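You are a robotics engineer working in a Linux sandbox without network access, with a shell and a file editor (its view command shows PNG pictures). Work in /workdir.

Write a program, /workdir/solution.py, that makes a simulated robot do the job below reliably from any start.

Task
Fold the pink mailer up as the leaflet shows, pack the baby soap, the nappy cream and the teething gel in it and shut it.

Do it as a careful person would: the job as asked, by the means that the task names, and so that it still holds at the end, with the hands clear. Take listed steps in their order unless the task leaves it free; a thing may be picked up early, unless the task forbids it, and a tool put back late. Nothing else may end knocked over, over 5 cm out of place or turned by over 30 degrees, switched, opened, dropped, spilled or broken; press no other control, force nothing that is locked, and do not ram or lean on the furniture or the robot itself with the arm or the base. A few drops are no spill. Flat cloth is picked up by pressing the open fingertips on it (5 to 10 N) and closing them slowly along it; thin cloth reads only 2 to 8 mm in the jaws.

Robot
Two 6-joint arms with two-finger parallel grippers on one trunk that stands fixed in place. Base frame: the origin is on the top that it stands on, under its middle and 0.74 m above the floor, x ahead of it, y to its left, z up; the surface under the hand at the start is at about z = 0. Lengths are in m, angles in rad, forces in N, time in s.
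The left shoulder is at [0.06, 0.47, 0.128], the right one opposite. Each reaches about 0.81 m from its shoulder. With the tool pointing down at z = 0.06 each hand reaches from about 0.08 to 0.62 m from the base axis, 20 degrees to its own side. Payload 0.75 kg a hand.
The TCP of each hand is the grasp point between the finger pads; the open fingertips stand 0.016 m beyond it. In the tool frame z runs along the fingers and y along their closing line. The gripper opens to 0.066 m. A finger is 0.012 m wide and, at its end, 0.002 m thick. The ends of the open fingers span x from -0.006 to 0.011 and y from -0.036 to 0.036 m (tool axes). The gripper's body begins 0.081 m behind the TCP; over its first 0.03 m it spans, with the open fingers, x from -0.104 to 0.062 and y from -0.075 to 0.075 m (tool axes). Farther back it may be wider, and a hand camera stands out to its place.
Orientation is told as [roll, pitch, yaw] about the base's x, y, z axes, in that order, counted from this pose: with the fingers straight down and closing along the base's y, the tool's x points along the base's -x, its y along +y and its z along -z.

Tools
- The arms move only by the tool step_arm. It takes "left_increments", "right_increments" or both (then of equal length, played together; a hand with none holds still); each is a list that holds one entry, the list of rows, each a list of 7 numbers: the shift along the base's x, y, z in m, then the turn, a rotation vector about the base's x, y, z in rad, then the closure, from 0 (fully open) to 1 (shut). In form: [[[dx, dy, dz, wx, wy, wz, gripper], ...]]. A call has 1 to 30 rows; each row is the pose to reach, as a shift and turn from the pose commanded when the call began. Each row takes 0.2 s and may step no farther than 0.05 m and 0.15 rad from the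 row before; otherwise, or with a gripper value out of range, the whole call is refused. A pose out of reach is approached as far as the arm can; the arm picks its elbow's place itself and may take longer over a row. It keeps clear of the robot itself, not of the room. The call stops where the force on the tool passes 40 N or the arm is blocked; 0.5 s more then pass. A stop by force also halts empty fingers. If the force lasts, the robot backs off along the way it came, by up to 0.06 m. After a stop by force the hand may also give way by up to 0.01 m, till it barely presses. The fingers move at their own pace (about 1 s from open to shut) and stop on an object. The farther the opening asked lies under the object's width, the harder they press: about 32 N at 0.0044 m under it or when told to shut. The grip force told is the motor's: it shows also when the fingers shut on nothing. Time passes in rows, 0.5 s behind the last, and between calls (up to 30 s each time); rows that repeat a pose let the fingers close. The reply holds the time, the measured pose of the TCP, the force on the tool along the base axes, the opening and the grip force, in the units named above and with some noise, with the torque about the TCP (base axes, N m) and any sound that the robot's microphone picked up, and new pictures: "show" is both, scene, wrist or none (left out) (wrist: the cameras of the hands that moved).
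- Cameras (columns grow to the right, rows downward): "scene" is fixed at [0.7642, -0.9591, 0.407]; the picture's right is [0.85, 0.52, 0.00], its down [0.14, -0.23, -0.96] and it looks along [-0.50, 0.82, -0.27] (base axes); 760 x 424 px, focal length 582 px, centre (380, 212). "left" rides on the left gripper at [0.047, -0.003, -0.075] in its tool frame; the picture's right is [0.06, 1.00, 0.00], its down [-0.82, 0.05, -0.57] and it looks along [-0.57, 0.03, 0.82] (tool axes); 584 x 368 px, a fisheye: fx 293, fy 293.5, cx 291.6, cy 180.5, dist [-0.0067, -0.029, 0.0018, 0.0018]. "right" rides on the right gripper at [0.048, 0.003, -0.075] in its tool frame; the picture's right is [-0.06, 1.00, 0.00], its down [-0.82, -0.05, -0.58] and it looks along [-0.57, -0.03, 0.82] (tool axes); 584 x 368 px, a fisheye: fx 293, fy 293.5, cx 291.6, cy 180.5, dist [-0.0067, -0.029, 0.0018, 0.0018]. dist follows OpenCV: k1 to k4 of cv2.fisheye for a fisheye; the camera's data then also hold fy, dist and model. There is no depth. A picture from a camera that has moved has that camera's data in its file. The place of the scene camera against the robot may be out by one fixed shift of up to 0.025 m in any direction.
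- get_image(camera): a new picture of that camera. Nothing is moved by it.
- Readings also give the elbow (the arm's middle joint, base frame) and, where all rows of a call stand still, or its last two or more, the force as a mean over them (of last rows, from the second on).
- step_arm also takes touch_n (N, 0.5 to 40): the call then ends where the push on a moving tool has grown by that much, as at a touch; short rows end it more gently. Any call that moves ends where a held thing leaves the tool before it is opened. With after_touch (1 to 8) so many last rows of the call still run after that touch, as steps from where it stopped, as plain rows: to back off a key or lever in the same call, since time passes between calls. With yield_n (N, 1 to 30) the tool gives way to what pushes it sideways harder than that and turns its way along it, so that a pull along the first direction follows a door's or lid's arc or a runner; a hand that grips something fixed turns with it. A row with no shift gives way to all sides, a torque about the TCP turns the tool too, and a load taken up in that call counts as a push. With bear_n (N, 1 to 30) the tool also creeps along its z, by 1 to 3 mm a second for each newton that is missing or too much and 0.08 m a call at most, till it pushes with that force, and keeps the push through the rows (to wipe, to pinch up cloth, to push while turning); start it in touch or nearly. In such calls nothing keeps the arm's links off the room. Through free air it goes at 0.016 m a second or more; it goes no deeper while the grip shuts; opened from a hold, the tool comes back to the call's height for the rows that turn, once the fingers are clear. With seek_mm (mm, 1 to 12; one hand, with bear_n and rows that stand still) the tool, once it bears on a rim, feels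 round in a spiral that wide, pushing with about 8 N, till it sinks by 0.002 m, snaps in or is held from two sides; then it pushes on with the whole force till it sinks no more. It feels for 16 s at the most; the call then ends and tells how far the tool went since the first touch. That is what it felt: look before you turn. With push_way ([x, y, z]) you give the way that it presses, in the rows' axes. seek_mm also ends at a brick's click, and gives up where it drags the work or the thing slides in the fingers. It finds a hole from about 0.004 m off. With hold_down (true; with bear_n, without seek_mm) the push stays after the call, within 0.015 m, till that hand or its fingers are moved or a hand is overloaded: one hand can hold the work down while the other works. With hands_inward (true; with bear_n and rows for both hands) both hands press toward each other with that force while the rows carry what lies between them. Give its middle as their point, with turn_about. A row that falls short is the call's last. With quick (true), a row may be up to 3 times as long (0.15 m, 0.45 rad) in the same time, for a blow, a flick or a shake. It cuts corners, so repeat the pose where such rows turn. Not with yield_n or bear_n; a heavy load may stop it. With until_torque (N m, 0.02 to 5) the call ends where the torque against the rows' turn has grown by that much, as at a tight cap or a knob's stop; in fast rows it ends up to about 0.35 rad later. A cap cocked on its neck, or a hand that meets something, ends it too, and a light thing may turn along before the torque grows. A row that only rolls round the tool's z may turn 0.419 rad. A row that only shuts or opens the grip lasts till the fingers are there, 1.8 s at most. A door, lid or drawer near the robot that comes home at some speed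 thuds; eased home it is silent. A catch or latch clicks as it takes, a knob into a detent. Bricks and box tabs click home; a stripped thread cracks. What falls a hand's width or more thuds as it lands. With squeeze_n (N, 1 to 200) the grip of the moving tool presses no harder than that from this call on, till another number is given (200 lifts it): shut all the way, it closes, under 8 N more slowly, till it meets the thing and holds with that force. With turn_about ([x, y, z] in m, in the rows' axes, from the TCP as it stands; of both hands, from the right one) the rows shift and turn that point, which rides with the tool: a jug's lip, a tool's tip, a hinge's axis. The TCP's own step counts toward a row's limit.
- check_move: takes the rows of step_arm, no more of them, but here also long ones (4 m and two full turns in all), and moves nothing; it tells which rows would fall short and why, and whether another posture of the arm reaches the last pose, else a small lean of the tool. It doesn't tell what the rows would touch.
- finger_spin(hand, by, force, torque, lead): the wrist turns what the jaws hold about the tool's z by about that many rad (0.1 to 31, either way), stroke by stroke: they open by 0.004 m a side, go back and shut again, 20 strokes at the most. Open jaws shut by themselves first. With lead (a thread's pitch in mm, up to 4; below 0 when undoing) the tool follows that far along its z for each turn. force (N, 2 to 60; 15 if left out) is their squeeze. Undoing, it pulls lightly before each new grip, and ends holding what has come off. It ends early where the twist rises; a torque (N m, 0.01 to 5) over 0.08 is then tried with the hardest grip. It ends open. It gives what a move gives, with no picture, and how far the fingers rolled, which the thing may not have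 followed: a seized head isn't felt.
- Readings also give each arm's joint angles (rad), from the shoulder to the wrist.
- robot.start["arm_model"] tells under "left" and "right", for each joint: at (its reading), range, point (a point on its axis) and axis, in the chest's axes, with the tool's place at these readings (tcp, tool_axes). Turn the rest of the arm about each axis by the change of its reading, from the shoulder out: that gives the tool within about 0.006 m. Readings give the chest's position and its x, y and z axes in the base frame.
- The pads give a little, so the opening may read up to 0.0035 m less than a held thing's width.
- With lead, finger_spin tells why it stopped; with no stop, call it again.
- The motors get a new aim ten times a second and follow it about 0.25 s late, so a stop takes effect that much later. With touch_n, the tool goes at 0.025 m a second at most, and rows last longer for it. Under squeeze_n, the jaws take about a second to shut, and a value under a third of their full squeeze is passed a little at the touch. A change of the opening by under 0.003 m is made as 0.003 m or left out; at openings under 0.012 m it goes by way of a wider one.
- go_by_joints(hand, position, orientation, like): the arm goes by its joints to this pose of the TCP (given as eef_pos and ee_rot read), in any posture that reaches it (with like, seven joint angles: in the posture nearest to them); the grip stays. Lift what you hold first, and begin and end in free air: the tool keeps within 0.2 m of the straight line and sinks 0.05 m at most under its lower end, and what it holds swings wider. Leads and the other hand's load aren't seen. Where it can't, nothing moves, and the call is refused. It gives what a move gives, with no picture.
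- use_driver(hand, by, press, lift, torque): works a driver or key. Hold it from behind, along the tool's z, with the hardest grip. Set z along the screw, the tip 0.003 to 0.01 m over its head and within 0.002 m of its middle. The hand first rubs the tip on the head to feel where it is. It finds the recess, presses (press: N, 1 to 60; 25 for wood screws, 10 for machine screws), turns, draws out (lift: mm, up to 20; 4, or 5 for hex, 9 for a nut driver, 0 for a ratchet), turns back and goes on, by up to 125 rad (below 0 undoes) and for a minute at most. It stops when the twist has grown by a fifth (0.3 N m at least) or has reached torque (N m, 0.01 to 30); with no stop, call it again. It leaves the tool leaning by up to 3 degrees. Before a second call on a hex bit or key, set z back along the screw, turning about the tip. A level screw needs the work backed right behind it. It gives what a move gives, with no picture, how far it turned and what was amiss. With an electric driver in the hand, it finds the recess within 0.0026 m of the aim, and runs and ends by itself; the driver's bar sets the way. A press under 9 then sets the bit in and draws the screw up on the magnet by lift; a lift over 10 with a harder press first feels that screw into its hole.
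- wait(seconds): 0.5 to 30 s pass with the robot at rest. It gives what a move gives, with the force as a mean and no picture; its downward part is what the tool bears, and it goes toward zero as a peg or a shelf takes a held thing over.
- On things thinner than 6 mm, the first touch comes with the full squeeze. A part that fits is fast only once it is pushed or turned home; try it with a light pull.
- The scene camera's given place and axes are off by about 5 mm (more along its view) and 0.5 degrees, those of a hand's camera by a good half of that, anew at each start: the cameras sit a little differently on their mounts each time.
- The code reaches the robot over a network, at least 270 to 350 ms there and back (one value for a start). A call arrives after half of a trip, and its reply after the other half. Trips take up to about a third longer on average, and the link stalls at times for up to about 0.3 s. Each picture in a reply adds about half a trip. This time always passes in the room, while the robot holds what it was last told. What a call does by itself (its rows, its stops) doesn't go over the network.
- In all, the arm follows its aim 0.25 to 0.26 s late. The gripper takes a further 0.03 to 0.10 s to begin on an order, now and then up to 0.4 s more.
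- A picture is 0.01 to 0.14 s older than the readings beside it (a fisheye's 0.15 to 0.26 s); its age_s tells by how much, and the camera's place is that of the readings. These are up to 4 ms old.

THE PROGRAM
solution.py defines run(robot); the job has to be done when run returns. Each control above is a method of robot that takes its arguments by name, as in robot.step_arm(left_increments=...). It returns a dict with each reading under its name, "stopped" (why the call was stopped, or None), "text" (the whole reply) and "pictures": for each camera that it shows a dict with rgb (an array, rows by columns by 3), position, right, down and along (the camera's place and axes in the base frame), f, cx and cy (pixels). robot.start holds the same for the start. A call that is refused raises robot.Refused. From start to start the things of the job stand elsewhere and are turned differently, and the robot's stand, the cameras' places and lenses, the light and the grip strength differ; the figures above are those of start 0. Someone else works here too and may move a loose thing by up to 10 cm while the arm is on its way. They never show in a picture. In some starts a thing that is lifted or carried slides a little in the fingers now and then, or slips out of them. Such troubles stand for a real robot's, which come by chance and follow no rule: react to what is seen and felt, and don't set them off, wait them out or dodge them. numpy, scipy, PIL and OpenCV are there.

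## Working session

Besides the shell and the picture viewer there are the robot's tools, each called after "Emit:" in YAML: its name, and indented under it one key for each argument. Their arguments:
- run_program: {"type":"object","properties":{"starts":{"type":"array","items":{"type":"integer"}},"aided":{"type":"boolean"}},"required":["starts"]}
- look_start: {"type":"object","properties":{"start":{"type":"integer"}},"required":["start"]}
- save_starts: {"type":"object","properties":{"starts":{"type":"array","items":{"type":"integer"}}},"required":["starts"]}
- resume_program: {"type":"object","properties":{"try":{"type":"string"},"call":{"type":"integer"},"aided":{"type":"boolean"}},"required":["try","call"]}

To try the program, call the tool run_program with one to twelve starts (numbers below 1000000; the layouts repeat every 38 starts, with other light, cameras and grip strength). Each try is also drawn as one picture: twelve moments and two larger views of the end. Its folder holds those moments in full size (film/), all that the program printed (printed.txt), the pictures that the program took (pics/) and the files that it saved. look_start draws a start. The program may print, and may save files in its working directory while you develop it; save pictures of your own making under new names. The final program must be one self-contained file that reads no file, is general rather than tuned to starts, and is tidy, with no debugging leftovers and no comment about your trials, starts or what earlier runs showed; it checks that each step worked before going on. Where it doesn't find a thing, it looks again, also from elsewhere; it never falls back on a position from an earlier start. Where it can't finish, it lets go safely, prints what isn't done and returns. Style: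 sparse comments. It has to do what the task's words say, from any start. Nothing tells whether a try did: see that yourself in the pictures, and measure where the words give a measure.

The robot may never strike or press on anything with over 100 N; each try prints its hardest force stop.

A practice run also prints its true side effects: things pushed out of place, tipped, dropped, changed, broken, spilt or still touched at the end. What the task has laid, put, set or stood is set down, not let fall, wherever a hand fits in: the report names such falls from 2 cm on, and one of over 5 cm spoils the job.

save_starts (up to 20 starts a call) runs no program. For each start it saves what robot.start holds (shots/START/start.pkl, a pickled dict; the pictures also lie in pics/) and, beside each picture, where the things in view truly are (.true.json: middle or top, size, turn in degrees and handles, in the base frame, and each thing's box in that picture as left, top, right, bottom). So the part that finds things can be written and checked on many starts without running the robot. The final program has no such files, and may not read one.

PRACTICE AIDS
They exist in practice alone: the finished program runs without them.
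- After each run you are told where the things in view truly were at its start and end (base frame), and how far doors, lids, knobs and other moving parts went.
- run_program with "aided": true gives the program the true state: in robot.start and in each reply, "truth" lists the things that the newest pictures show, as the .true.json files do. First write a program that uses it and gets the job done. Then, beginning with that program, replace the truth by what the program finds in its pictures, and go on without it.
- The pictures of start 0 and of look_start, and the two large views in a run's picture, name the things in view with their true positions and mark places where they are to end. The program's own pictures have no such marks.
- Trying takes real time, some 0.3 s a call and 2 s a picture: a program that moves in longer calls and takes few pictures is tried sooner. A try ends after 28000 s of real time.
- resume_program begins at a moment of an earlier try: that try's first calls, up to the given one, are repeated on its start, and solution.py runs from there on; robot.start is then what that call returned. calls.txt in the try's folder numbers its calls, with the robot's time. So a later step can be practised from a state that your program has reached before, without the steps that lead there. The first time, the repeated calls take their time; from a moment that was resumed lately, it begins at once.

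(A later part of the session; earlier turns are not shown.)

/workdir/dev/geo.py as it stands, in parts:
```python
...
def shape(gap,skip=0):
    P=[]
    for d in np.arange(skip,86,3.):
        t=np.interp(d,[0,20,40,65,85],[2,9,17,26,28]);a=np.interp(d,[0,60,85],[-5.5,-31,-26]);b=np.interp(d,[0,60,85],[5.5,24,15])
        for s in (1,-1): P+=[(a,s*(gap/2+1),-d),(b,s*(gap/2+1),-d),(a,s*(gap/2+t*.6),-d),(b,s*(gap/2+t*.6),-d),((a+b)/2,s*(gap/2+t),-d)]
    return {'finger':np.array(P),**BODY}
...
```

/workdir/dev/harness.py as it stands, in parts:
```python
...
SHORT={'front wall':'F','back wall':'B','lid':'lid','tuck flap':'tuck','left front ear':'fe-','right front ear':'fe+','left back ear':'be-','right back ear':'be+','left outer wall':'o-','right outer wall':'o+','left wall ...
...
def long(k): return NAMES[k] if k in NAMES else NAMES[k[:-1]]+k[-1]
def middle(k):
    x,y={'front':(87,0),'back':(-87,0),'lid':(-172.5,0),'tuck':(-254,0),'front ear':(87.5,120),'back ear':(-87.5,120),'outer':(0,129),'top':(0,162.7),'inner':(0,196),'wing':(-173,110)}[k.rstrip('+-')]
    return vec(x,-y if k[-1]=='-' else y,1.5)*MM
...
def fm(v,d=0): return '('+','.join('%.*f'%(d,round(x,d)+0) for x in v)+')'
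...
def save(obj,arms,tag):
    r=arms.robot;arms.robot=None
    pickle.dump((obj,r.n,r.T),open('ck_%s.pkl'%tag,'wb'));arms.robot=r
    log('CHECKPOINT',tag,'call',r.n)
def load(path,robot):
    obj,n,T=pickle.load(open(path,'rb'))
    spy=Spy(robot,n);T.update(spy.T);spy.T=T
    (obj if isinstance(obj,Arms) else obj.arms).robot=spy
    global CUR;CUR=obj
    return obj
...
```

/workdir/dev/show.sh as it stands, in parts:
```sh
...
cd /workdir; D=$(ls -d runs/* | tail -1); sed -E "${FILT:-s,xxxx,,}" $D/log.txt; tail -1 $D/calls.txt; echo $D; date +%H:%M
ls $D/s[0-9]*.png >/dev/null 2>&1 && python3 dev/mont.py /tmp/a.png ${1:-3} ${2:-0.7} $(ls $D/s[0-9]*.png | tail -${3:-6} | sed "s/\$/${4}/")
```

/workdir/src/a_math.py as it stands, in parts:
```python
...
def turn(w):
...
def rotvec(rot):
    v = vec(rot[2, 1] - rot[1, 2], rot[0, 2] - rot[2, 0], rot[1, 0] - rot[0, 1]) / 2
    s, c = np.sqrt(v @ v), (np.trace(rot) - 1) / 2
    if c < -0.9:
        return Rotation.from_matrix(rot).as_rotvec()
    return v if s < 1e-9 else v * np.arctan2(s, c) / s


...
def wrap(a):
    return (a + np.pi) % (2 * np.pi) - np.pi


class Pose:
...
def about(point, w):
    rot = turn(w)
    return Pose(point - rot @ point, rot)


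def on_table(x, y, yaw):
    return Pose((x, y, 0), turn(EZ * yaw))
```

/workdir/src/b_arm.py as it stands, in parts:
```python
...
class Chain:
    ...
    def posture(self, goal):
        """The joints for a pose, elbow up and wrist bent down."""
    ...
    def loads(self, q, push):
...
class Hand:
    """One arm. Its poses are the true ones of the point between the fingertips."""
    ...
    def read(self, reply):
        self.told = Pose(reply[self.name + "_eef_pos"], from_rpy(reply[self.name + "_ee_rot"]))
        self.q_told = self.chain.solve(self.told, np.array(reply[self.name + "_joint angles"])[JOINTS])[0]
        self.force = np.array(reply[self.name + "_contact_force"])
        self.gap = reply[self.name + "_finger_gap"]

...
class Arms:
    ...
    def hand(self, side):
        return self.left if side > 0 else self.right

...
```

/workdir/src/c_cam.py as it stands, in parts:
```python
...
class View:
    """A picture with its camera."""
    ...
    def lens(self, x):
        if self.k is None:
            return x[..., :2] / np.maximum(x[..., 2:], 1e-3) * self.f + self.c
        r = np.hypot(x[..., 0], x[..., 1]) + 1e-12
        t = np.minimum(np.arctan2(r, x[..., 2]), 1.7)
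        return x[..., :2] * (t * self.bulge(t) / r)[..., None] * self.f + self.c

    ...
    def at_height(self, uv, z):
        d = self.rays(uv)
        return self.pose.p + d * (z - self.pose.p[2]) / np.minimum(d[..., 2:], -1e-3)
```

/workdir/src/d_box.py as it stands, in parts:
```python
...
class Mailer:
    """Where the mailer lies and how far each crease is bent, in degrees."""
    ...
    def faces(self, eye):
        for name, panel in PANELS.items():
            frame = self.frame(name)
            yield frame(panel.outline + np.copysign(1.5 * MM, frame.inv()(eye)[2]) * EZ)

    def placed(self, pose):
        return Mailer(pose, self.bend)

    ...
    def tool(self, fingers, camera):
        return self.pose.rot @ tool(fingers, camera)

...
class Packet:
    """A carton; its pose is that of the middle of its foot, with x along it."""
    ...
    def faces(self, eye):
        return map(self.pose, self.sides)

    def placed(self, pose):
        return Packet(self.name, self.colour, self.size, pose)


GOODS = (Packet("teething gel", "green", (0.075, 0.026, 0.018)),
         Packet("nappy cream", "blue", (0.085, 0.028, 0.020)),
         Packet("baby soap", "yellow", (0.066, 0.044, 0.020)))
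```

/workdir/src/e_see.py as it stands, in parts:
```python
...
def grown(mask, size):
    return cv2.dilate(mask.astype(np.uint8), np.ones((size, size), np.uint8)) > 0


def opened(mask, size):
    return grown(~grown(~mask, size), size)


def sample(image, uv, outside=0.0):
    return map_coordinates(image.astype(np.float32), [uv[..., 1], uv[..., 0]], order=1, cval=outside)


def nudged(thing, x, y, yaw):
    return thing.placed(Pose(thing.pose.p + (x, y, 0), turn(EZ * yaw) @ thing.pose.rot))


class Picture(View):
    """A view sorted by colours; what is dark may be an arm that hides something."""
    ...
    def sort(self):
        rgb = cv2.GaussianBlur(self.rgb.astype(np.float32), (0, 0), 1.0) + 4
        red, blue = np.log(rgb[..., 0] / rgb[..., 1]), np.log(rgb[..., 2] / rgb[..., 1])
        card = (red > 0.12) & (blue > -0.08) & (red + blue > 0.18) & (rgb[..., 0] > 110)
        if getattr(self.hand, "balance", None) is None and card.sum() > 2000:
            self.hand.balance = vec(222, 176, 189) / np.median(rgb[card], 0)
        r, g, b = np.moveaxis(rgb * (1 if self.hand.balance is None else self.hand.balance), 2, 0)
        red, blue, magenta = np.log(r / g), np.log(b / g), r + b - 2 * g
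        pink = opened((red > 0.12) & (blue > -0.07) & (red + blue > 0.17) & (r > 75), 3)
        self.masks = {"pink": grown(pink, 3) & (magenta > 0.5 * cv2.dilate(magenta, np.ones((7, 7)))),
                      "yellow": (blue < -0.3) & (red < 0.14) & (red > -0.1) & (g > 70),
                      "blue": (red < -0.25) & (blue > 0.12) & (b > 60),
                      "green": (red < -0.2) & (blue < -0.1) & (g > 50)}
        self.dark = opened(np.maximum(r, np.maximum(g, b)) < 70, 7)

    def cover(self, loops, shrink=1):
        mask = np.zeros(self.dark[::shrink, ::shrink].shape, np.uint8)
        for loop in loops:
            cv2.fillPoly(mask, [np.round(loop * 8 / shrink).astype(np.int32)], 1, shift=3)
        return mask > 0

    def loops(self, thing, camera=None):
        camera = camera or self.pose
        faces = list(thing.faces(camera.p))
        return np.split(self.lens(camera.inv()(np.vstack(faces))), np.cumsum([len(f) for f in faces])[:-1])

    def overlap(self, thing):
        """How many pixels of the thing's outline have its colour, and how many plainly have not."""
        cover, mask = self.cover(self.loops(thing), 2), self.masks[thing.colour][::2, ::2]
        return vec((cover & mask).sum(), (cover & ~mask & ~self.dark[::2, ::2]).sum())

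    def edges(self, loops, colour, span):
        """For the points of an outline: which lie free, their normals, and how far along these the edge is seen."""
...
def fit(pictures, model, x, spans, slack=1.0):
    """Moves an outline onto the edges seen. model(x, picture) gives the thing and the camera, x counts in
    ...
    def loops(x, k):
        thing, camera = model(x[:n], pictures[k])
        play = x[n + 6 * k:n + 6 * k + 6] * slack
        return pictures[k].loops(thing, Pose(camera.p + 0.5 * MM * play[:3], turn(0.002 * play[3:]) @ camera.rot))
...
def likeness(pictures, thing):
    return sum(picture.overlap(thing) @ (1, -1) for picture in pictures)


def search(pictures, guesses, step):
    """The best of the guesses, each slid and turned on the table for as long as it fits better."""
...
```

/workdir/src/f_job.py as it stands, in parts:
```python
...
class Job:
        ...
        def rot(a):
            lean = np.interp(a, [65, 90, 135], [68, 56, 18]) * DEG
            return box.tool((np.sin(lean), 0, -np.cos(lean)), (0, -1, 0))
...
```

```bash
cd /workdir && cat > dev/t_cal2.py <<'E'
import sys,glob;sys.path[:0]=['/workdir/src','/workdir/dev']
from harness import *
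def truebox(T,B):
    P=[(np.zeros(3),T['pink mailer']['centre'][:2])]+[(middle(long(SHORT[n[12:]])),t['centre'][:2]) for n,t in T.items() if 'now' in t and ('wall' in n) and 'front' not in n and 'back' not in n]
    o=least_squares(lambda x:np.ravel([on_table(*x)(l)[:2]-p for l,p in P]),[*B.p[:2],rotvec(B.rot)[2]]);return on_table(*o.x)
D=[]
for f in sorted(glob.glob('runs/050*/cal.pkl')):
    V,T,B,b2=pickle.load(open(f,'rb'));B=truebox(T,B);M=B@b2.pose.inv();s=''
    for v in V[:10]:
        cam=lambda x:Pose(v.pose.p+x[:3]*0.02,turn(x[3:]*0.1)@v.pose.rot)
        x,sd,c=fit([v],lambda x,p:(b2,cam(x)),np.zeros(6),(12,6,4,4,3),0)
        v.true=M@cam(x);v.sd=sd*([0.02]*3+[0.1]*3);s+=' %.1f/%.1f/%d'%(np.linalg.norm(x[:3])*20,np.linalg.norm(x[3:])*5.7,100*c[0,0]/c[0,1])
    print(f[9:16],s);D+=[V[0:10:2],V[1:10:2]]
print(np.mean([v.sd for d in D for v in d],0)*1000)
for d in D:
    for v in d: v.rgb=v.masks=v.dark=None
pickle.dump(D,open('/tmp/D.pkl','wb'))
E
python3 dev/t_cal2.py
cat > dev/t_cal3.py <<'E'
import sys,glob;sys.path[:0]=['/workdir/src','/workdir/dev']
from harness import *
D=pickle.load(open('/tmp/D.pkl','rb'))
sp=vec(0.03, 0.015, 0.015, 0.06, 0.04, 0.06, 0.002, 0.002, 0.002, 0.004, 0.004, 0.004)
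def err(v,P):
    g=v.true.p+v.true.rot@vec(0,-0.2,1)*0.22
    return np.r_[(P@v.true.inv())(g)-g,rotvec(P.rot@v.true.rot.T)]
R=[]
for d in D:
    f=lambda x:np.array([err(v,v.placed(*np.split(x*sp,2))) for v in d])
    o=least_squares(lambda x:np.r_[(f(x)/([5e-4]*3+[3e-3]*3)).ravel(),x],np.zeros(12));R.append(f(o.x)*1000)
    print(fm(o.x*sp*1000),round(o.cost))
R=np.array(R)
for k in (0,1): print(np.c_[R[k::2].mean(0),R[k::2].std(0)])
E
python3 dev/t_cal3.py
```

```text
start0/  2.2/0.3/94 1.9/0.2/95 2.1/0.4/88 1.2/0.3/91 1.4/0.2/93 0.9/0.1/80 2.4/0.4/95 1.0/0.3/87 1.6/0.5/87 0.9/0.1/92
start1/  2.2/0.3/82 2.4/0.3/92 1.3/0.5/79 1.0/0.2/89 0.8/0.1/93 3.2/0.6/80 1.6/0.3/96 1.1/0.1/92 1.3/0.5/91 2.1/0.5/48
start10  1.9/0.2/94 0.7/0.1/95 2.5/0.4/89 0.9/0.2/89 2.2/0.2/90 1.3/0.1/95 0.8/0.3/97 1.5/0.2/93 0.6/0.3/93 2.8/0.7/46
start13  2.5/0.4/93 2.0/0.3/95 3.0/0.6/93 2.4/0.5/90 1.0/0.1/94 0.8/0.1/88 1.0/0.3/98 1.2/0.2/93 0.8/0.3/94 0.4/0.2/88
start15  1.9/0.3/94 1.8/0.2/97 1.8/0.2/91 1.4/0.4/95 1.4/0.1/95 1.4/0.3/81 1.3/0.3/96 1.0/0.1/94 1.6/0.4/90 2.2/0.4/95
start21  4.9/0.6/93 3.9/0.5/82 3.3/0.7/94 1.1/0.2/96 1.6/0.2/96 1.0/0.2/86 1.9/0.4/95 0.9/0.1/94 1.8/0.4/93 2.5/0.6/84
start22  1.9/0.3/92 3.1/0.5/95 1.5/0.5/86 2.9/0.7/92 3.2/0.4/95 1.9/0.3/93 0.6/0.2/98 0.5/0.2/95 0.3/0.1/91 2.2/0.5/88
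start29  0.9/0.1/96 2.1/0.2/93 0.8/0.3/87 1.7/0.5/90 0.9/0.2/95 1.9/0.4/84 0.7/0.0/93 0.8/0.1/95 1.2/0.2/93 0.7/0.2/95
start3/  0.8/0.1/96 1.5/0.1/96 1.1/0.2/91 1.5/0.2/90 0.6/0.2/95 1.5/0.2/93 0.7/0.2/98 1.9/0.3/93 2.0/0.5/93 1.3/0.3/85
start35  2.1/0.3/96 2.2/0.3/95 1.2/0.2/72 2.3/0.4/88 0.7/0.1/96 1.1/0.4/80 1.6/0.2/96 0.9/0.2/92 1.4/0.3/88 1.5/0.4/92
start37  1.4/0.2/95 1.7/0.2/97 2.3/0.5/91 0.8/0.2/90 1.2/0.2/95 2.4/0.4/86 0.9/0.1/96 0.7/0.1/94 0.6/0.2/92 2.3/0.4/89
start7/  1.2/0.2/96 1.6/0.2/96 1.6/0.3/72 1.5/0.2/82 1.9/0.2/91 0.7/0.1/76 1.2/0.2/96 0.7/0.2/89 1.1/0.3/92 0.6/0.2/88
[1.7 1.3 1.2 5.2 6.3 2.4]
(24,-2,8,-24,-45,57,1,3,-4,1,-2,-1) 36
(21,3,-1,-26,-18,-9,0,-4,2,-1,2,1) 22
(-18,31,-22,2,51,-64,-2,-3,0,-5,-2,1) 61
(2,-1,0,17,-13,20,4,0,-1,0,-2,0) 17
(-27,1,5,44,15,-14,-1,-2,-1,-7,5,0) 20
(-8,8,4,20,-11,50,-2,0,2,-1,0,0) 19
(0,10,-1,-10,3,-37,-1,0,-2,-3,-2,0) 22
(-40,13,-7,64,38,-87,1,1,1,-3,3,-1) 20
(31,14,-8,-62,-27,-7,1,-1,-2,-7,-2,0) 33
(3,-7,1,26,-24,26,-1,-1,2,0,1,0) 16
(-2,7,-12,7,9,69,-2,0,4,-3,4,0) 53
(-21,-4,8,61,-11,85,-1,0,-3,-2,-4,0) 28
(-5,-4,2,42,-13,38,1,3,0,0,-1,-1) 14
(-35,-4,8,85,11,32,-4,2,0,0,3,0) 35
(-39,-6,1,82,28,-21,3,1,-6,-7,3,0) 21
(-2,2,-9,15,2,29,-1,2,-2,3,7,0) 25
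(-10,7,-6,14,19,-37,0,-1,2,-5,0,0) 21
(-4,20,-15,-18,22,-43,2,1,1,1,3,0) 41
(13,10,-11,-16,-1,28,-1,-1,2,-1,-1,0) 10
(22,-4,11,-24,-42,26,-3,0,3,-1,-6,0) 42
(14,17,-12,-57,21,-11,1,-2,4,-2,0,0) 35
(-28,-9,5,78,-2,35,1,0,-5,-5,2,0) 25
(-1,10,-7,0,10,-12,-1,0,0,-8,3,0) 14
(27,-5,7,-23,-40,6,0,0,2,0,-1,0) 42
[[-0.   0.6  0.5 -2.6 -0.7  0.3  0.5  0.4  0.6  3.4  2.4  1.1]
 [ 0.2 -0.2 -0.1  0.3  0.9  1.9  0.5  0.3  0.3  2.4  6.   1.9]
 [-0.   0.4 -0.7 -0.9 -0.7 -0.   0.3  0.7  0.8  2.6  1.5  1.3]
 [-0.7 -0.3 -0.2 -1.  -2.4  0.3  0.8  0.5  0.5  5.9  4.4  2.4]
 [ 0.1  0.2  0.2 -2.9 -0.  -1.3  0.5  0.3  0.6  1.5  5.2  3.7]]
[[-0.2 -0.5  0.6  2.9 -1.4  1.2  0.5  0.6  0.5  2.3  1.9  1.9]
 [ 0.3  0.1 -0.1 -1.5  2.2 -1.1  0.5  0.3  0.3  2.8  4.4  2. ]
 [ 0.2  0.2 -0.  -1.2  0.3  0.3  0.4  0.7  1.   3.6  3.1  0.8]
 [-0.2 -0.  -0.2  1.5  0.5  0.2  0.9  0.5  0.5  6.3  4.2  3.7]
 [ 0.   0.1 -0.4  0.4  1.3  2.2  0.4  0.4  0.7  1.9  6.6  2.4]]
```

```bash
cd /workdir && cat >> dev/harness.py <<'E'
def overlay(v,thing,span=6,scale=1.0,text=''):
    im=v.rgb.copy();m=v.masks[thing.colour]
    im[m]=im[m]*0.75+np.array([0,0,60]);im[v.dark]=im[v.dark]*0.5+np.array([0,40,0])
    L=v.loops(thing);free,n,g=v.edges(L,thing.colour,span)
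    for p,d in zip(np.vstack(L)[free],g): cv2.circle(im,tuple(np.round(p*8).astype(int).tolist()),8,(0,255,0) if abs(d)<2.5 else (255,0,0),-1,shift=3)
    im=cv2.resize(im,None,fx=scale,fy=scale,interpolation=cv2.INTER_AREA)
    cv2.putText(im,text,(4,im.shape[0]-6),0,0.45,(255,255,0),1)
    return im
def sheet(ims,cols,out='/tmp/a.png'):
    ims=list(ims);ims+=[ims[0]*0]*(-len(ims)%cols)
    Image.fromarray(np.vstack([np.hstack(ims[i:i+cols]) for i in range(0,len(ims),cols)])).save(out)
E
python3 - <<'E'
import sys,glob;sys.path[:0]=['/workdir/src','/workdir/dev']
from harness import *
ims=[]
for s,k in ((1,9),(10,9),(7,2),(7,5),(35,2),(0,5)):
    V,T,B,b2=pickle.load(open(f'runs/050_start{s}/cal.pkl','rb'));ims.append(overlay(V[k],b2,scale=0.85))
sheet(ims,3)
R=[]
for f in sorted(glob.glob('runs/050*/cal.pkl')):
    V,T,B,b2=pickle.load(open(f,'rb'))
    for h in (0,1):
        m=np.max([cv2.GaussianBlur(v.rgb[...,0].astype(np.float32),(0,0),0.8) for v in V[h:10:2]],0)<125
        v=V[h];cam=Pose(v.in_tool.p+v.hand.mount[:3],turn(v.hand.mount[3:])@v.in_tool.rot);r=[]
        for s in (-1,1):
            p=v.lens(cam.inv()(vec(0.0085,s*0.033,0.016)));p0=v.lens(v.in_tool.inv()(vec(0.0085,s*0.033,0.016)))
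            y,x=np.nonzero(m);k=np.hypot(x-p[0],y-p[1])<40;x,y=x[k],y[k];i=np.argsort(y+0.6*s*x)[:4]
            q=vec(x[i].mean(),y[i].mean());r+=[*(q-p),*(q-p0)]
        R.append(r)
R=np.array(R)
for h in (0,1): print(R[h::2].mean(0),R[h::2].std(0))
E
```

```text
[-2.   1.3 -2.6  1.5  0.7  2.   0.   2. ] [2.  2.3 3.4 4.5 1.8 2.4 6.5 4.6]
[ 2.5 -0.8  1.2 -0.7  4.3 -0.9  3.8 -0.9] [2.5 2.  4.1 5.4 2.6 1.9 4.3 5.5]
```

View /tmp/a.png

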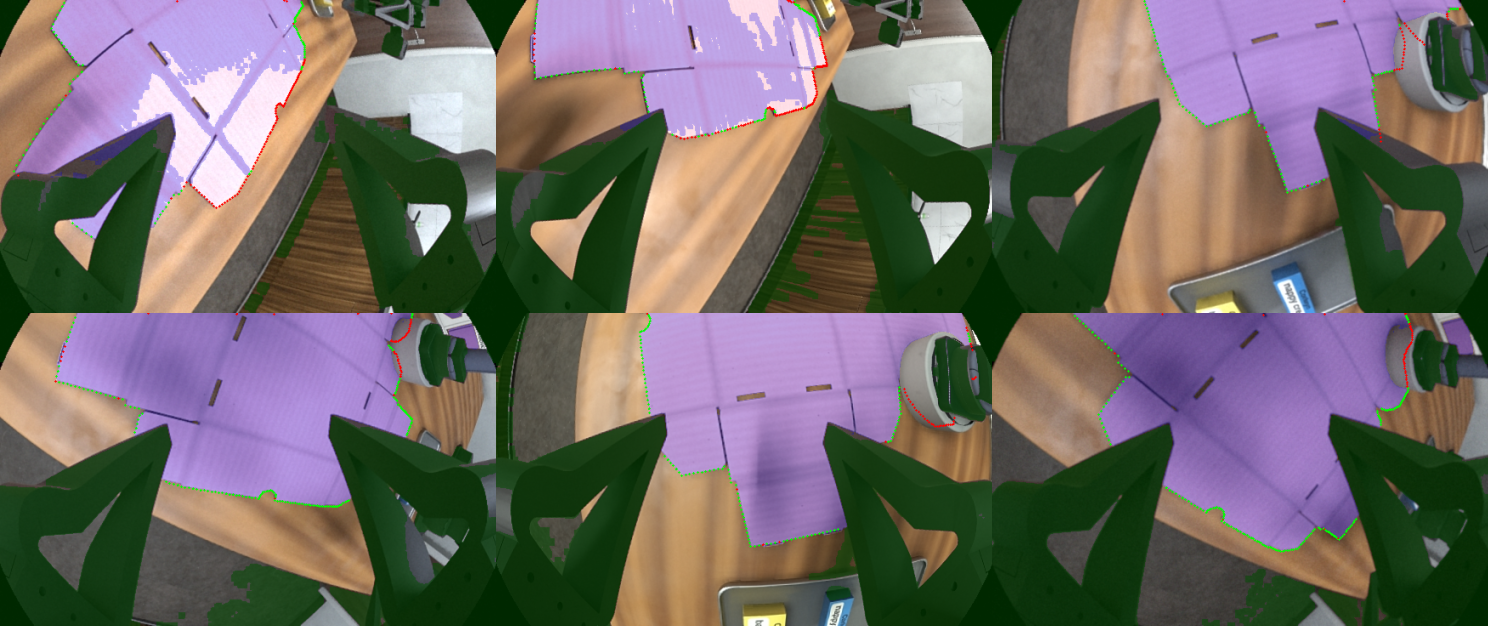

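```bash
cd /workdir && python3 - <<'E'
s=open('src/e_see.py').read()
a=s.index('        pink = opened(');b=s.index('    def cover(')
s=s[:a]+'''        glare = (rgb[..., 0] > 240) & (rgb[..., 0] > rgb[..., 1] + 12) & (rgb[..., 2] > rgb[..., 1] - 6)
        pink = opened((red > 0.12) & (blue > -0.07) & (red + blue > 0.17) & (r > 75) | glare, 3)
        self.dark = opened(np.maximum(r, np.maximum(g, b)) < 70, 7) | self.fingers()
        self.masks = {"pink": grown(pink, 3) & (magenta > 0.5 * cv2.dilate(magenta, np.ones((7, 7)))) & ~self.dark,
                      "yellow": hulls((blue < -0.3) & (red < -0.25 * blue) & (red < 0.18) & (red > -0.1) & (g > 70)),
                      "blue": hulls((red < -0.2) & (blue > 0.1) & (b > 60)),
                      "green": hulls((red < -0.15) & (blue < -0.1) & (g > 50))}

    def fingers(self):
        corners = np.array([(7, -1, 1), (7, 3, 1), (-6, -1, 0), (-31, -1, -60), (-26, -1, -90), (-26, 60, -100), (20, 22, -58), (5, 60, -85)])
        seen = [self.lens((self.in_tool.inv() @ TIP)((corners * MM + EY * self.gap / 2) * (1, s, 1) - self.hand.mount[:3])) for s in (1, -1)]
        return self.cover([cv2.convexHull(uv.astype(np.float32))[:, 0] for uv in seen])

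'''+s[b:]
s=s.replace("np.zeros(self.dark[::shrink, ::shrink].shape, np.uint8)","np.zeros(self.rgb[::shrink, ::shrink].shape[:2], np.uint8)")
s=s.replace('''def sample(''','''def patches(mask):
    count, labels = cv2.connectedComponents(grown(mask, 7).astype(np.uint8))
    sizes = np.bincount(labels[opened(mask, 2)], minlength=count)
    return [np.argwhere((labels == k) & mask)[:, ::-1] for k in np.flatnonzero(sizes > 40) if k]


def hulls(mask):
    filled = np.zeros(mask.shape, np.uint8)
    for patch in patches(mask):
        cv2.fillConvexPoly(filled, cv2.convexHull(patch.astype(np.int32)), 1)
    return filled > 0


def sample(''')
s+='''

def find_packet(pictures, packet):
    """Where a packet lies, on whichever face, or None."""
    spots = [picture.at_height(patch.mean(0), 0.015) for picture in pictures for patch in patches(picture.masks[packet.colour])]
    spots = [p for p in spots if -0.2 < p[0] < 0.42 and -0.35 < p[1] < 0.5]
    if not spots:
        return None
    ways = [Packet(packet.name, packet.colour, np.sort(packet.size)[list(order)]) for order in ((2, 1, 0), (2, 0, 1))]
    ways = [search(pictures, [way.placed(on_table(*p[:2], yaw) + 3.5 * MM * EZ) for p in spots for yaw in np.arange(8) * np.pi / 8], 0.008)
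            for way in ways]
    best = ways[int(likeness(pictures, ways[1]) > 1.05 * likeness(pictures, ways[0]))]

    def model(x, picture):
        return nudged(best, *x * (0.005, 0.005, 0.15)), picture.pose
    x, _, counts = fit(pictures, model, np.zeros(3), (6, 4, 4), 0)
    best = model(x, pictures[0])[0]
    right, wrong = sum(picture.overlap(best) for picture in pictures)
    best.why = right, wrong, counts.sum(0)
    return best if right > 30 + 2 * wrong and counts[:, 0].sum() > 20 else None
'''
open('src/e_see.py','w').write(s)
E
python3 - <<'E'
import sys,glob;sys.path[:0]=['/workdir/src','/workdir/dev']
from harness import *
ims=[]
for f in sorted(glob.glob('runs/050*/cal.pkl')):
    V,T,B,b2=pickle.load(open(f,'rb'));v=V[10];v.sort();s='';t0=time.time();im=v.rgb.copy()
    im[v.fingers()]//=2;im[v.fingers(),1]+=40
    for g in GOODS:
        p=find_packet([v],g);t=T[g.name]
        cv2.drawContours(im,cv2.findContours(v.masks[g.colour].astype(np.uint8),0,1)[0],-1,(255,0,0),1)
        if p is None: s+=' | none';continue
        s+=' | %s %.0f %d/%d %s %d'%(fm((p.pose.p-t['centre']-(b2.pose.p-B.p)*.4)[:2]*1000),wrap(2*(rotvec(p.pose.rot)[2]-t['yaw']*DEG))/2/DEG,*p.why,p.size[2]*1000)
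    print(f[14:16],s);ims.append(im[0:200,110:480])
V,T,B,b2=pickle.load(open(f'runs/050_start1/cal.pkl','rb'));V[9].sort();ims[-1]=cv2.resize(overlay(V[9],b2),(370,200),interpolation=cv2.INTER_AREA)
sheet(ims,4)
E
```

```text
0/  | (6,-2) -0 585/21 [137 143] 18 | (5,-1) -1 618/11 [162 186] 20 | (6,-2) 1 790/86 [120 151] 20
1/  | (-7,-3) 1 738/23 [196 209] 18 | (-8,-2) 1 912/57 [252 276] 20 | none
10  | (-4,-3) -0 775/32 [208 222] 18 | (-4,-1) -0 866/114 [222 263] 20 | none
13  | (-2,1) -1 509/21 [113 116] 18 | (-1,1) -1 912/30 [264 291] 20 | (-1,0) -1 1002/103 [222 242] 20
15  | (3,0) -0 764/25 [215 222] 18 | (3,1) 0 941/34 [257 285] 20 | (-11,2) -5 573/240 [112 234] 44
21  | (-1,-2) 1 782/55 [189 205] 18 | none | none
22  | (1,0) -0 754/10 [213 224] 18 | (1,1) -1 973/21 [237 253] 20 | (1,0) -1 1095/68 [229 245] 20
29  | (-3,-1) -0 618/27 [161 174] 18 | (-3,0) 0 849/39 [261 289] 20 | none
3/  | (-4,-2) 0 693/14 [149 151] 18 | (-3,-3) 0 927/25 [255 274] 20 | (-4,-1) 0 1060/67 [211 230] 20
35  | (1,-2) 0 717/33 [209 218] 18 | (0,0) 1 896/17 [218 232] 20 | (-11,-7) 17 667/168 [102 242] 44
37  | (-3,1) 0 736/10 [204 214] 18 | (-4,1) 0 956/26 [222 238] 20 | (-4,2) -1 1078/68 [208 226] 20
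7/  | (-1,-1) 0 782/41 [178 193] 18 | (-2,0) 0 931/56 [241 270] 20 | none
```

View /tmp/a.png

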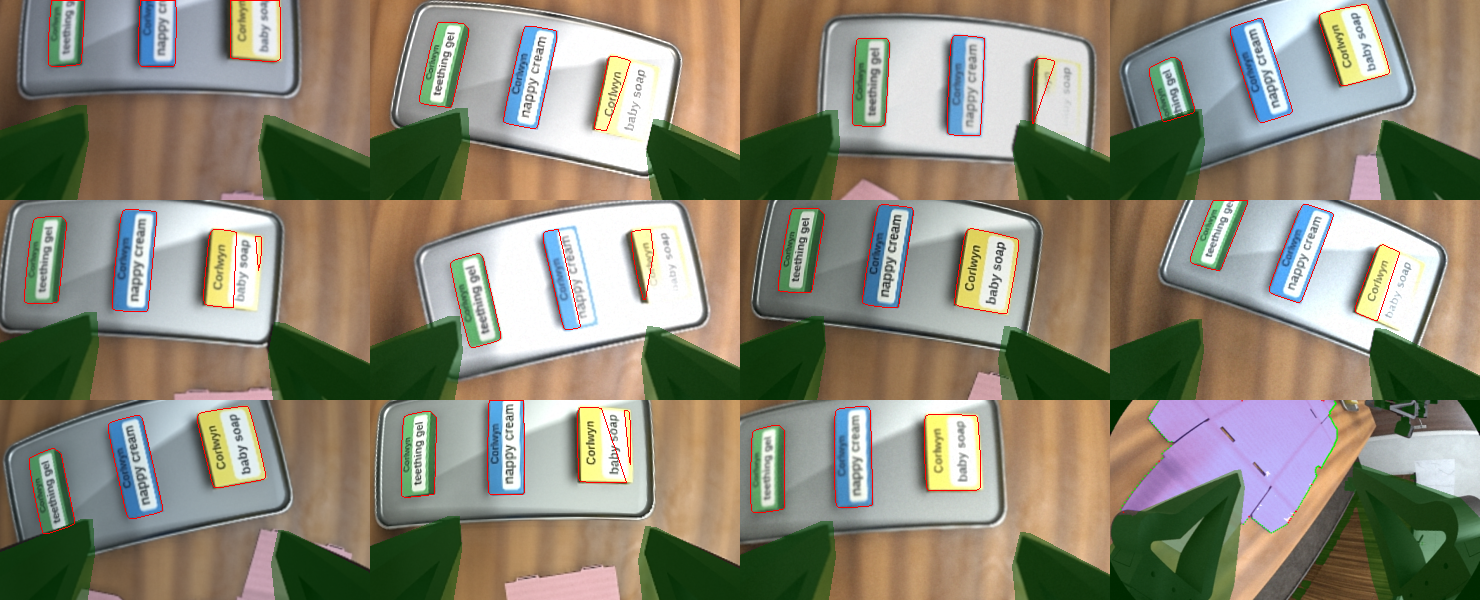

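```bash
cd /workdir && python3 - <<'E'
s=open('src/e_see.py').read()
a=s.index('                      "yellow"');b=s.index('                      "green"')
s=s[:a]+'''                      "yellow": hulls((blue < -0.16) & (red < np.minimum(-0.25 * blue, 0.18)) & (red > 0.2 * blue) & (g > 90) | pale),
                      "blue": hulls((red < -0.14) & (blue > 0.06) & (b > 80) & (b > r + 35)),
'''+s[b:]
s=s.replace('''        pink = opened(''','''        pale = (rgb[..., 1] > 235) & (rgb[..., 2] < rgb[..., 1] - 16) & (rgb[..., 0] < rgb[..., 1] + 8)
        self.white = np.minimum(r, np.minimum(g, b)) > 205
        pink = opened(''')
s=s.replace("(cover & ~mask & ~self.dark[::2, ::2]).sum()","(cover & ~mask & ~(self.dark | self.white)[::2, ::2]).sum()")
s=s.replace("> 1.05 * likeness","> 1.15 * likeness")
open('src/e_see.py','w').write(s)
E
python3 - <<'E'
import sys,glob;sys.path[:0]=['/workdir/src','/workdir/dev']
from harness import *
for f in sorted(glob.glob('runs/050*/cal.pkl')):
    V,T,B,b2=pickle.load(open(f,'rb'));v=V[10];v.sort();s=''
    for g in GOODS[1:]:
        p=find_packet([v],g);t=T[g.name]
        if p is None: s+=' | none';continue
        s+=' | %s %.0f %d/%d %s %d'%(fm((p.pose.p-t['centre']-(b2.pose.p-B.p)*.4)[:2]*1000),wrap(2*(rotvec(p.pose.rot)[2]-t['yaw']*DEG))/2/DEG,*p.why,p.size[2]*1000)
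    print(f[14:16],s)
E
cat > dev/synth.py <<'E'
import sys; sys.path[:0]=['/workdir/src','/workdir/dev']
from harness import *
START=pickle.load(open('/workdir/shots/19/start.pkl','rb'))
COL={'pink':(222,176,189),'yellow':(230,215,90),'blue':(70,130,210),'green':(70,150,90)}
MOUNT={n:View(START['pictures'][n],Hand(START,n)).in_tool for n in ('left','right')}
def render(name,tcp,things,true=None):
    cam=tcp@MOUNT[name];d=dict(START['pictures'][name],position=cam.p,right=cam.rot[:,0],down=cam.rot[:,1],along=cam.rot[:,2])
    v=View(d);im=np.zeros((368,584,3),np.uint8);im[:]=(150,112,82);cam=true or cam
    for t in things:
        for f in t.faces(cam.p): cv2.fillPoly(im,[np.round(v.lens(cam.inv()(f))*8).astype(np.int32)],COL[t.colour],shift=3)
    d['rgb']=im;return d
if __name__=='__main__':
    import solution
    NEW=(((0.22,0.13,0.21),(-0.4,-0.3,-1),(-1,0,0)),
        ((0.24,0.17,0.07),(-0.1,-1,-0.7),(-1,0,0.4)),
        ((0.32,0.15,0.10),(-0.3,-0.1,-1),(0.3,1,0)),
        ((0.14,0.15,0.10),(0.1,-0.1,-1),(-1,1,0)),
        ((0.20,0.07,0.09),(0,-0.6,-1),(0,-1,0)),
        ((0.15,-0.02,0.09),(-0.2,-0.6,-1),(-1,0.5,0)),
        ((0.29,0.0,0.10),(0.1,-0.5,-1),(1,0.6,0)))
    for S,y0 in ((solution.SURVEY,-0.055),(NEW,-0.035)):
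      for pose in ((0.2,-0.1,0.5),(0.2,-0.01,-0.4)):
        H=[Hand(START,n) for n in ('left','right')];box=Mailer(on_table(*pose));V=[]
        for p,f,c in S:
            for h in H:
                m=vec(1,h.side,1);q,e=h.chain.posture(Pose(m*p+(0,y0,0),tool(m*f,m*c))@TIP.inv());h.q_told=q;h.told=h.chain.tcp(q)
                if e>1e-3 or abs(q[4])<0.3: print('bad',p,h.name,q,e)
                V.append(Picture(render(h.name,h.told,[box]),h))
        sp=vec(0.03, 0.015, 0.015, 0.06, 0.04, 0.06, 0.002, 0.002, 0.002, 0.004, 0.004, 0.004)
        x,sd,c=fit(V,lambda x,p:(nudged(box,*x[:3]*(0.03,0.03,0.2)),p.placed(*np.split((x[3:15] if p.hand.side>0 else x[15:])*sp,2))),np.zeros(27),(4,4))
        print(sd[:15]*np.r_[0.03,0.03,0.2,sp]*1000,c[:,0])
E
python3 dev/synth.py
```

```text
0/  | (5,-2) 0 644/18 [157 189] 20 | (7,-3) 1 809/90 [140 152] 20
1/  | (-8,-2) 0 937/32 [266 277] 20 | (-6,-2) 1 1059/28 [197 222] 20
10  | (-3,-2) -0 917/36 [239 258] 20 | (0,9) 1 297/37 [ 44 236] 20
13  | (0,0) -0 916/26 [191 291] 20 | (0,0) -1 1041/63 [224 243] 20
15  | (4,0) -0 949/22 [216 285] 20 | (3,0) 0 1105/21 [229 246] 20
21  | (-2,-1) 1 917/80 [224 244] 20 | (2,3) 2 849/31 [123 250] 20
22  | (1,0) -1 976/17 [240 256] 20 | (1,0) -0 1136/24 [227 246] 20
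29  | (-3,-1) 1 868/2 [209 285] 20 | (-4,0) -1 1000/19 [184 199] 20
3/  | (-2,-3) 0 921/32 [221 279] 20 | (-3,-2) 0 1102/26 [218 232] 20
35  | (1,-1) -0 893/15 [223 237] 20 | (1,0) 1 1048/68 [213 228] 20
37  | (-3,1) -0 964/24 [226 242] 20 | (-3,1) 1 1127/32 [214 225] 20
7/  | (-1,0) 1 959/16 [255 270] 20 | (-1,2) -1 979/35 [224 246] 20
[1.1 0.9 2.6 2.5 4.1 3.9 1.8 1.9 5.5 0.6 0.5 0.9 1.9 2.1 4. ] [195 209 148 187 266 179 230 195 207 182]
[1.2 0.9 2.7 2.7 4.6 4.3 1.7 1.9 6.  0.7 0.6 0.8 1.8 2.1 4. ] [215 200 174 153 179 253 192 220 187 202]
[1.  0.7 2.  1.9 2.8 3.1 1.4 1.7 4.8 0.4 0.4 0.7 1.4 1.3 4. ] [195 199 151 171 268 249 281 198 165 154 184  78 277 125]
[0.9 0.6 1.9 1.8 3.  3.4 1.4 1.7 4.9 0.4 0.4 0.6 1.4 1.5 4. ] [216 205 158 168 288 288 210 271 185 177 102 159 148 250]
```

```bash
cd /workdir && cat > dev/t_cal3.py <<'E'
import sys,glob;sys.path[:0]=['/workdir/src','/workdir/dev']
from harness import *
D=pickle.load(open('/tmp/D.pkl','rb'))
sp=vec(0.03, 0.015, 0.015, 0.06, 0.04, 0.06, 0.002, 0.002, 0.002, 0.004, 0.004, 0.004)
def err(v,P):
    g=v.true.p+v.true.rot@vec(0,-0.2,1)*0.22
    return np.r_[(P@v.true.inv())(g)-g,rotvec(P.rot@v.true.rot.T)]
for d in D:
    for i,v in enumerate(d):
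        v.w=v.hand.chain.loads(v.q,np.zeros(3))[0];v.dir=np.sign(v.q-d[i-1].q) if i else np.zeros(6)
M={'none':(0,lambda v,o,m,e:v.placed(o,m)),
'base xyz':(3,lambda v,o,m,e:v.placed(o,m)+e*0.004),
'base tilt':(2,lambda v,o,m,e:about(v.hand.chain.points[0],np.r_[e*0.01,0])@v.placed(o,m)),
'gain':(6,lambda v,o,m,e:v.placed(o+e*0.01*v.q,m)),
'gain1':(1,lambda v,o,m,e:v.placed(o+np.r_[e,0,0,0,0,0]*0.01*v.q,m)),
'flex':(1,lambda v,o,m,e:v.placed(o+e*0.5*v.w/STIFFNESS,m)),
'lash':(6,lambda v,o,m,e:v.placed(o+e*0.004*v.dir,m)),
'glash':(6,lambda v,o,m,e:v.placed(o+e*0.004*np.tanh(v.w/0.1),m))}
for k,(n,g) in M.items():
    C=[];X=[]
    for d in D:
        f=lambda x:np.array([err(v,g(v,*np.split(x[:12]*sp,2),x[12:])) for v in d])
        o=least_squares(lambda x:np.r_[(f(x)/([5e-4]*3+[4e-3]*3)).ravel(),x],np.zeros(12+n),max_nfev=4);C.append(o.cost);X.append(o.x[12:])
    print(k,round(np.mean(C),1),np.mean(X[::2],0),np.mean(X[1::2],0),np.std(X,0))
    if k=='base xyz': print(np.reshape(X,(12,6)).T*4)
E
python3 dev/t_cal3.py
```

```text
none 22.4 [] [] []
base xyz 11.7 [ 0.3 -0.3  0.2] [-0.3  0.1  0.2] [1.1 0.7 0.4]
[[-7.7  7.2  1.8 -1.  -5.1  6.1 -0.3  4.9  6.1  0.5  1.6  0.5]
 [-0.  -4.  -0.5 -2.7 -4.1  0.1  2.   1.8  0.4 -1.3 -5.5 -2.3]
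 [ 4.2  1.1  1.1  2.3  3.  -2.6  0.5  1.5 -0.3 -0.3 -0.6  1. ]
 [-4.8 -0.4  2.   3.3 -2.5 -4.4  3.4  2.6  2.5 -7.6  0.8 -8. ]
 [ 4.   0.3  1.4 -0.  -1.   1.5 -4.6 -1.3  5.   3.3 -4.   0.9]
 [-0.1  1.8  1.7  1.2 -0.4  2.2  1.   1.9  2.2  0.1  0.9 -1.8]]
base tilt 17.8 [0.3 0.2] [ 0.1 -0.1] [0.4 0.7]
gain 15.1 [-0.5 -0.7 -0.3  0.1 -0.2 -0.1] [-0.2 -0.2 -0.3  0.2 -0.3 -0. ] [0.6 0.8 0.3 0.3 0.2 0.1]
gain1 19.3 [-0.4] [-0.] [0.7]
flex 18.8 [-0.3] [0.1] [0.6]
lash 15.1 [-0.   0.   0.2  0.3  0.  -0.1] [ 0.  -0.2 -0.3  0.2 -0.2 -0. ] [0.3 0.5 0.6 0.4 0.4 0.3]
glash 18.7 [-0.   0.1 -0.1 -0.4  0.3  0. ] [-0.   0.   0.  -0.2 -0.   0. ] [0.  0.2 0.1 0.6 0.5 0. ]
```

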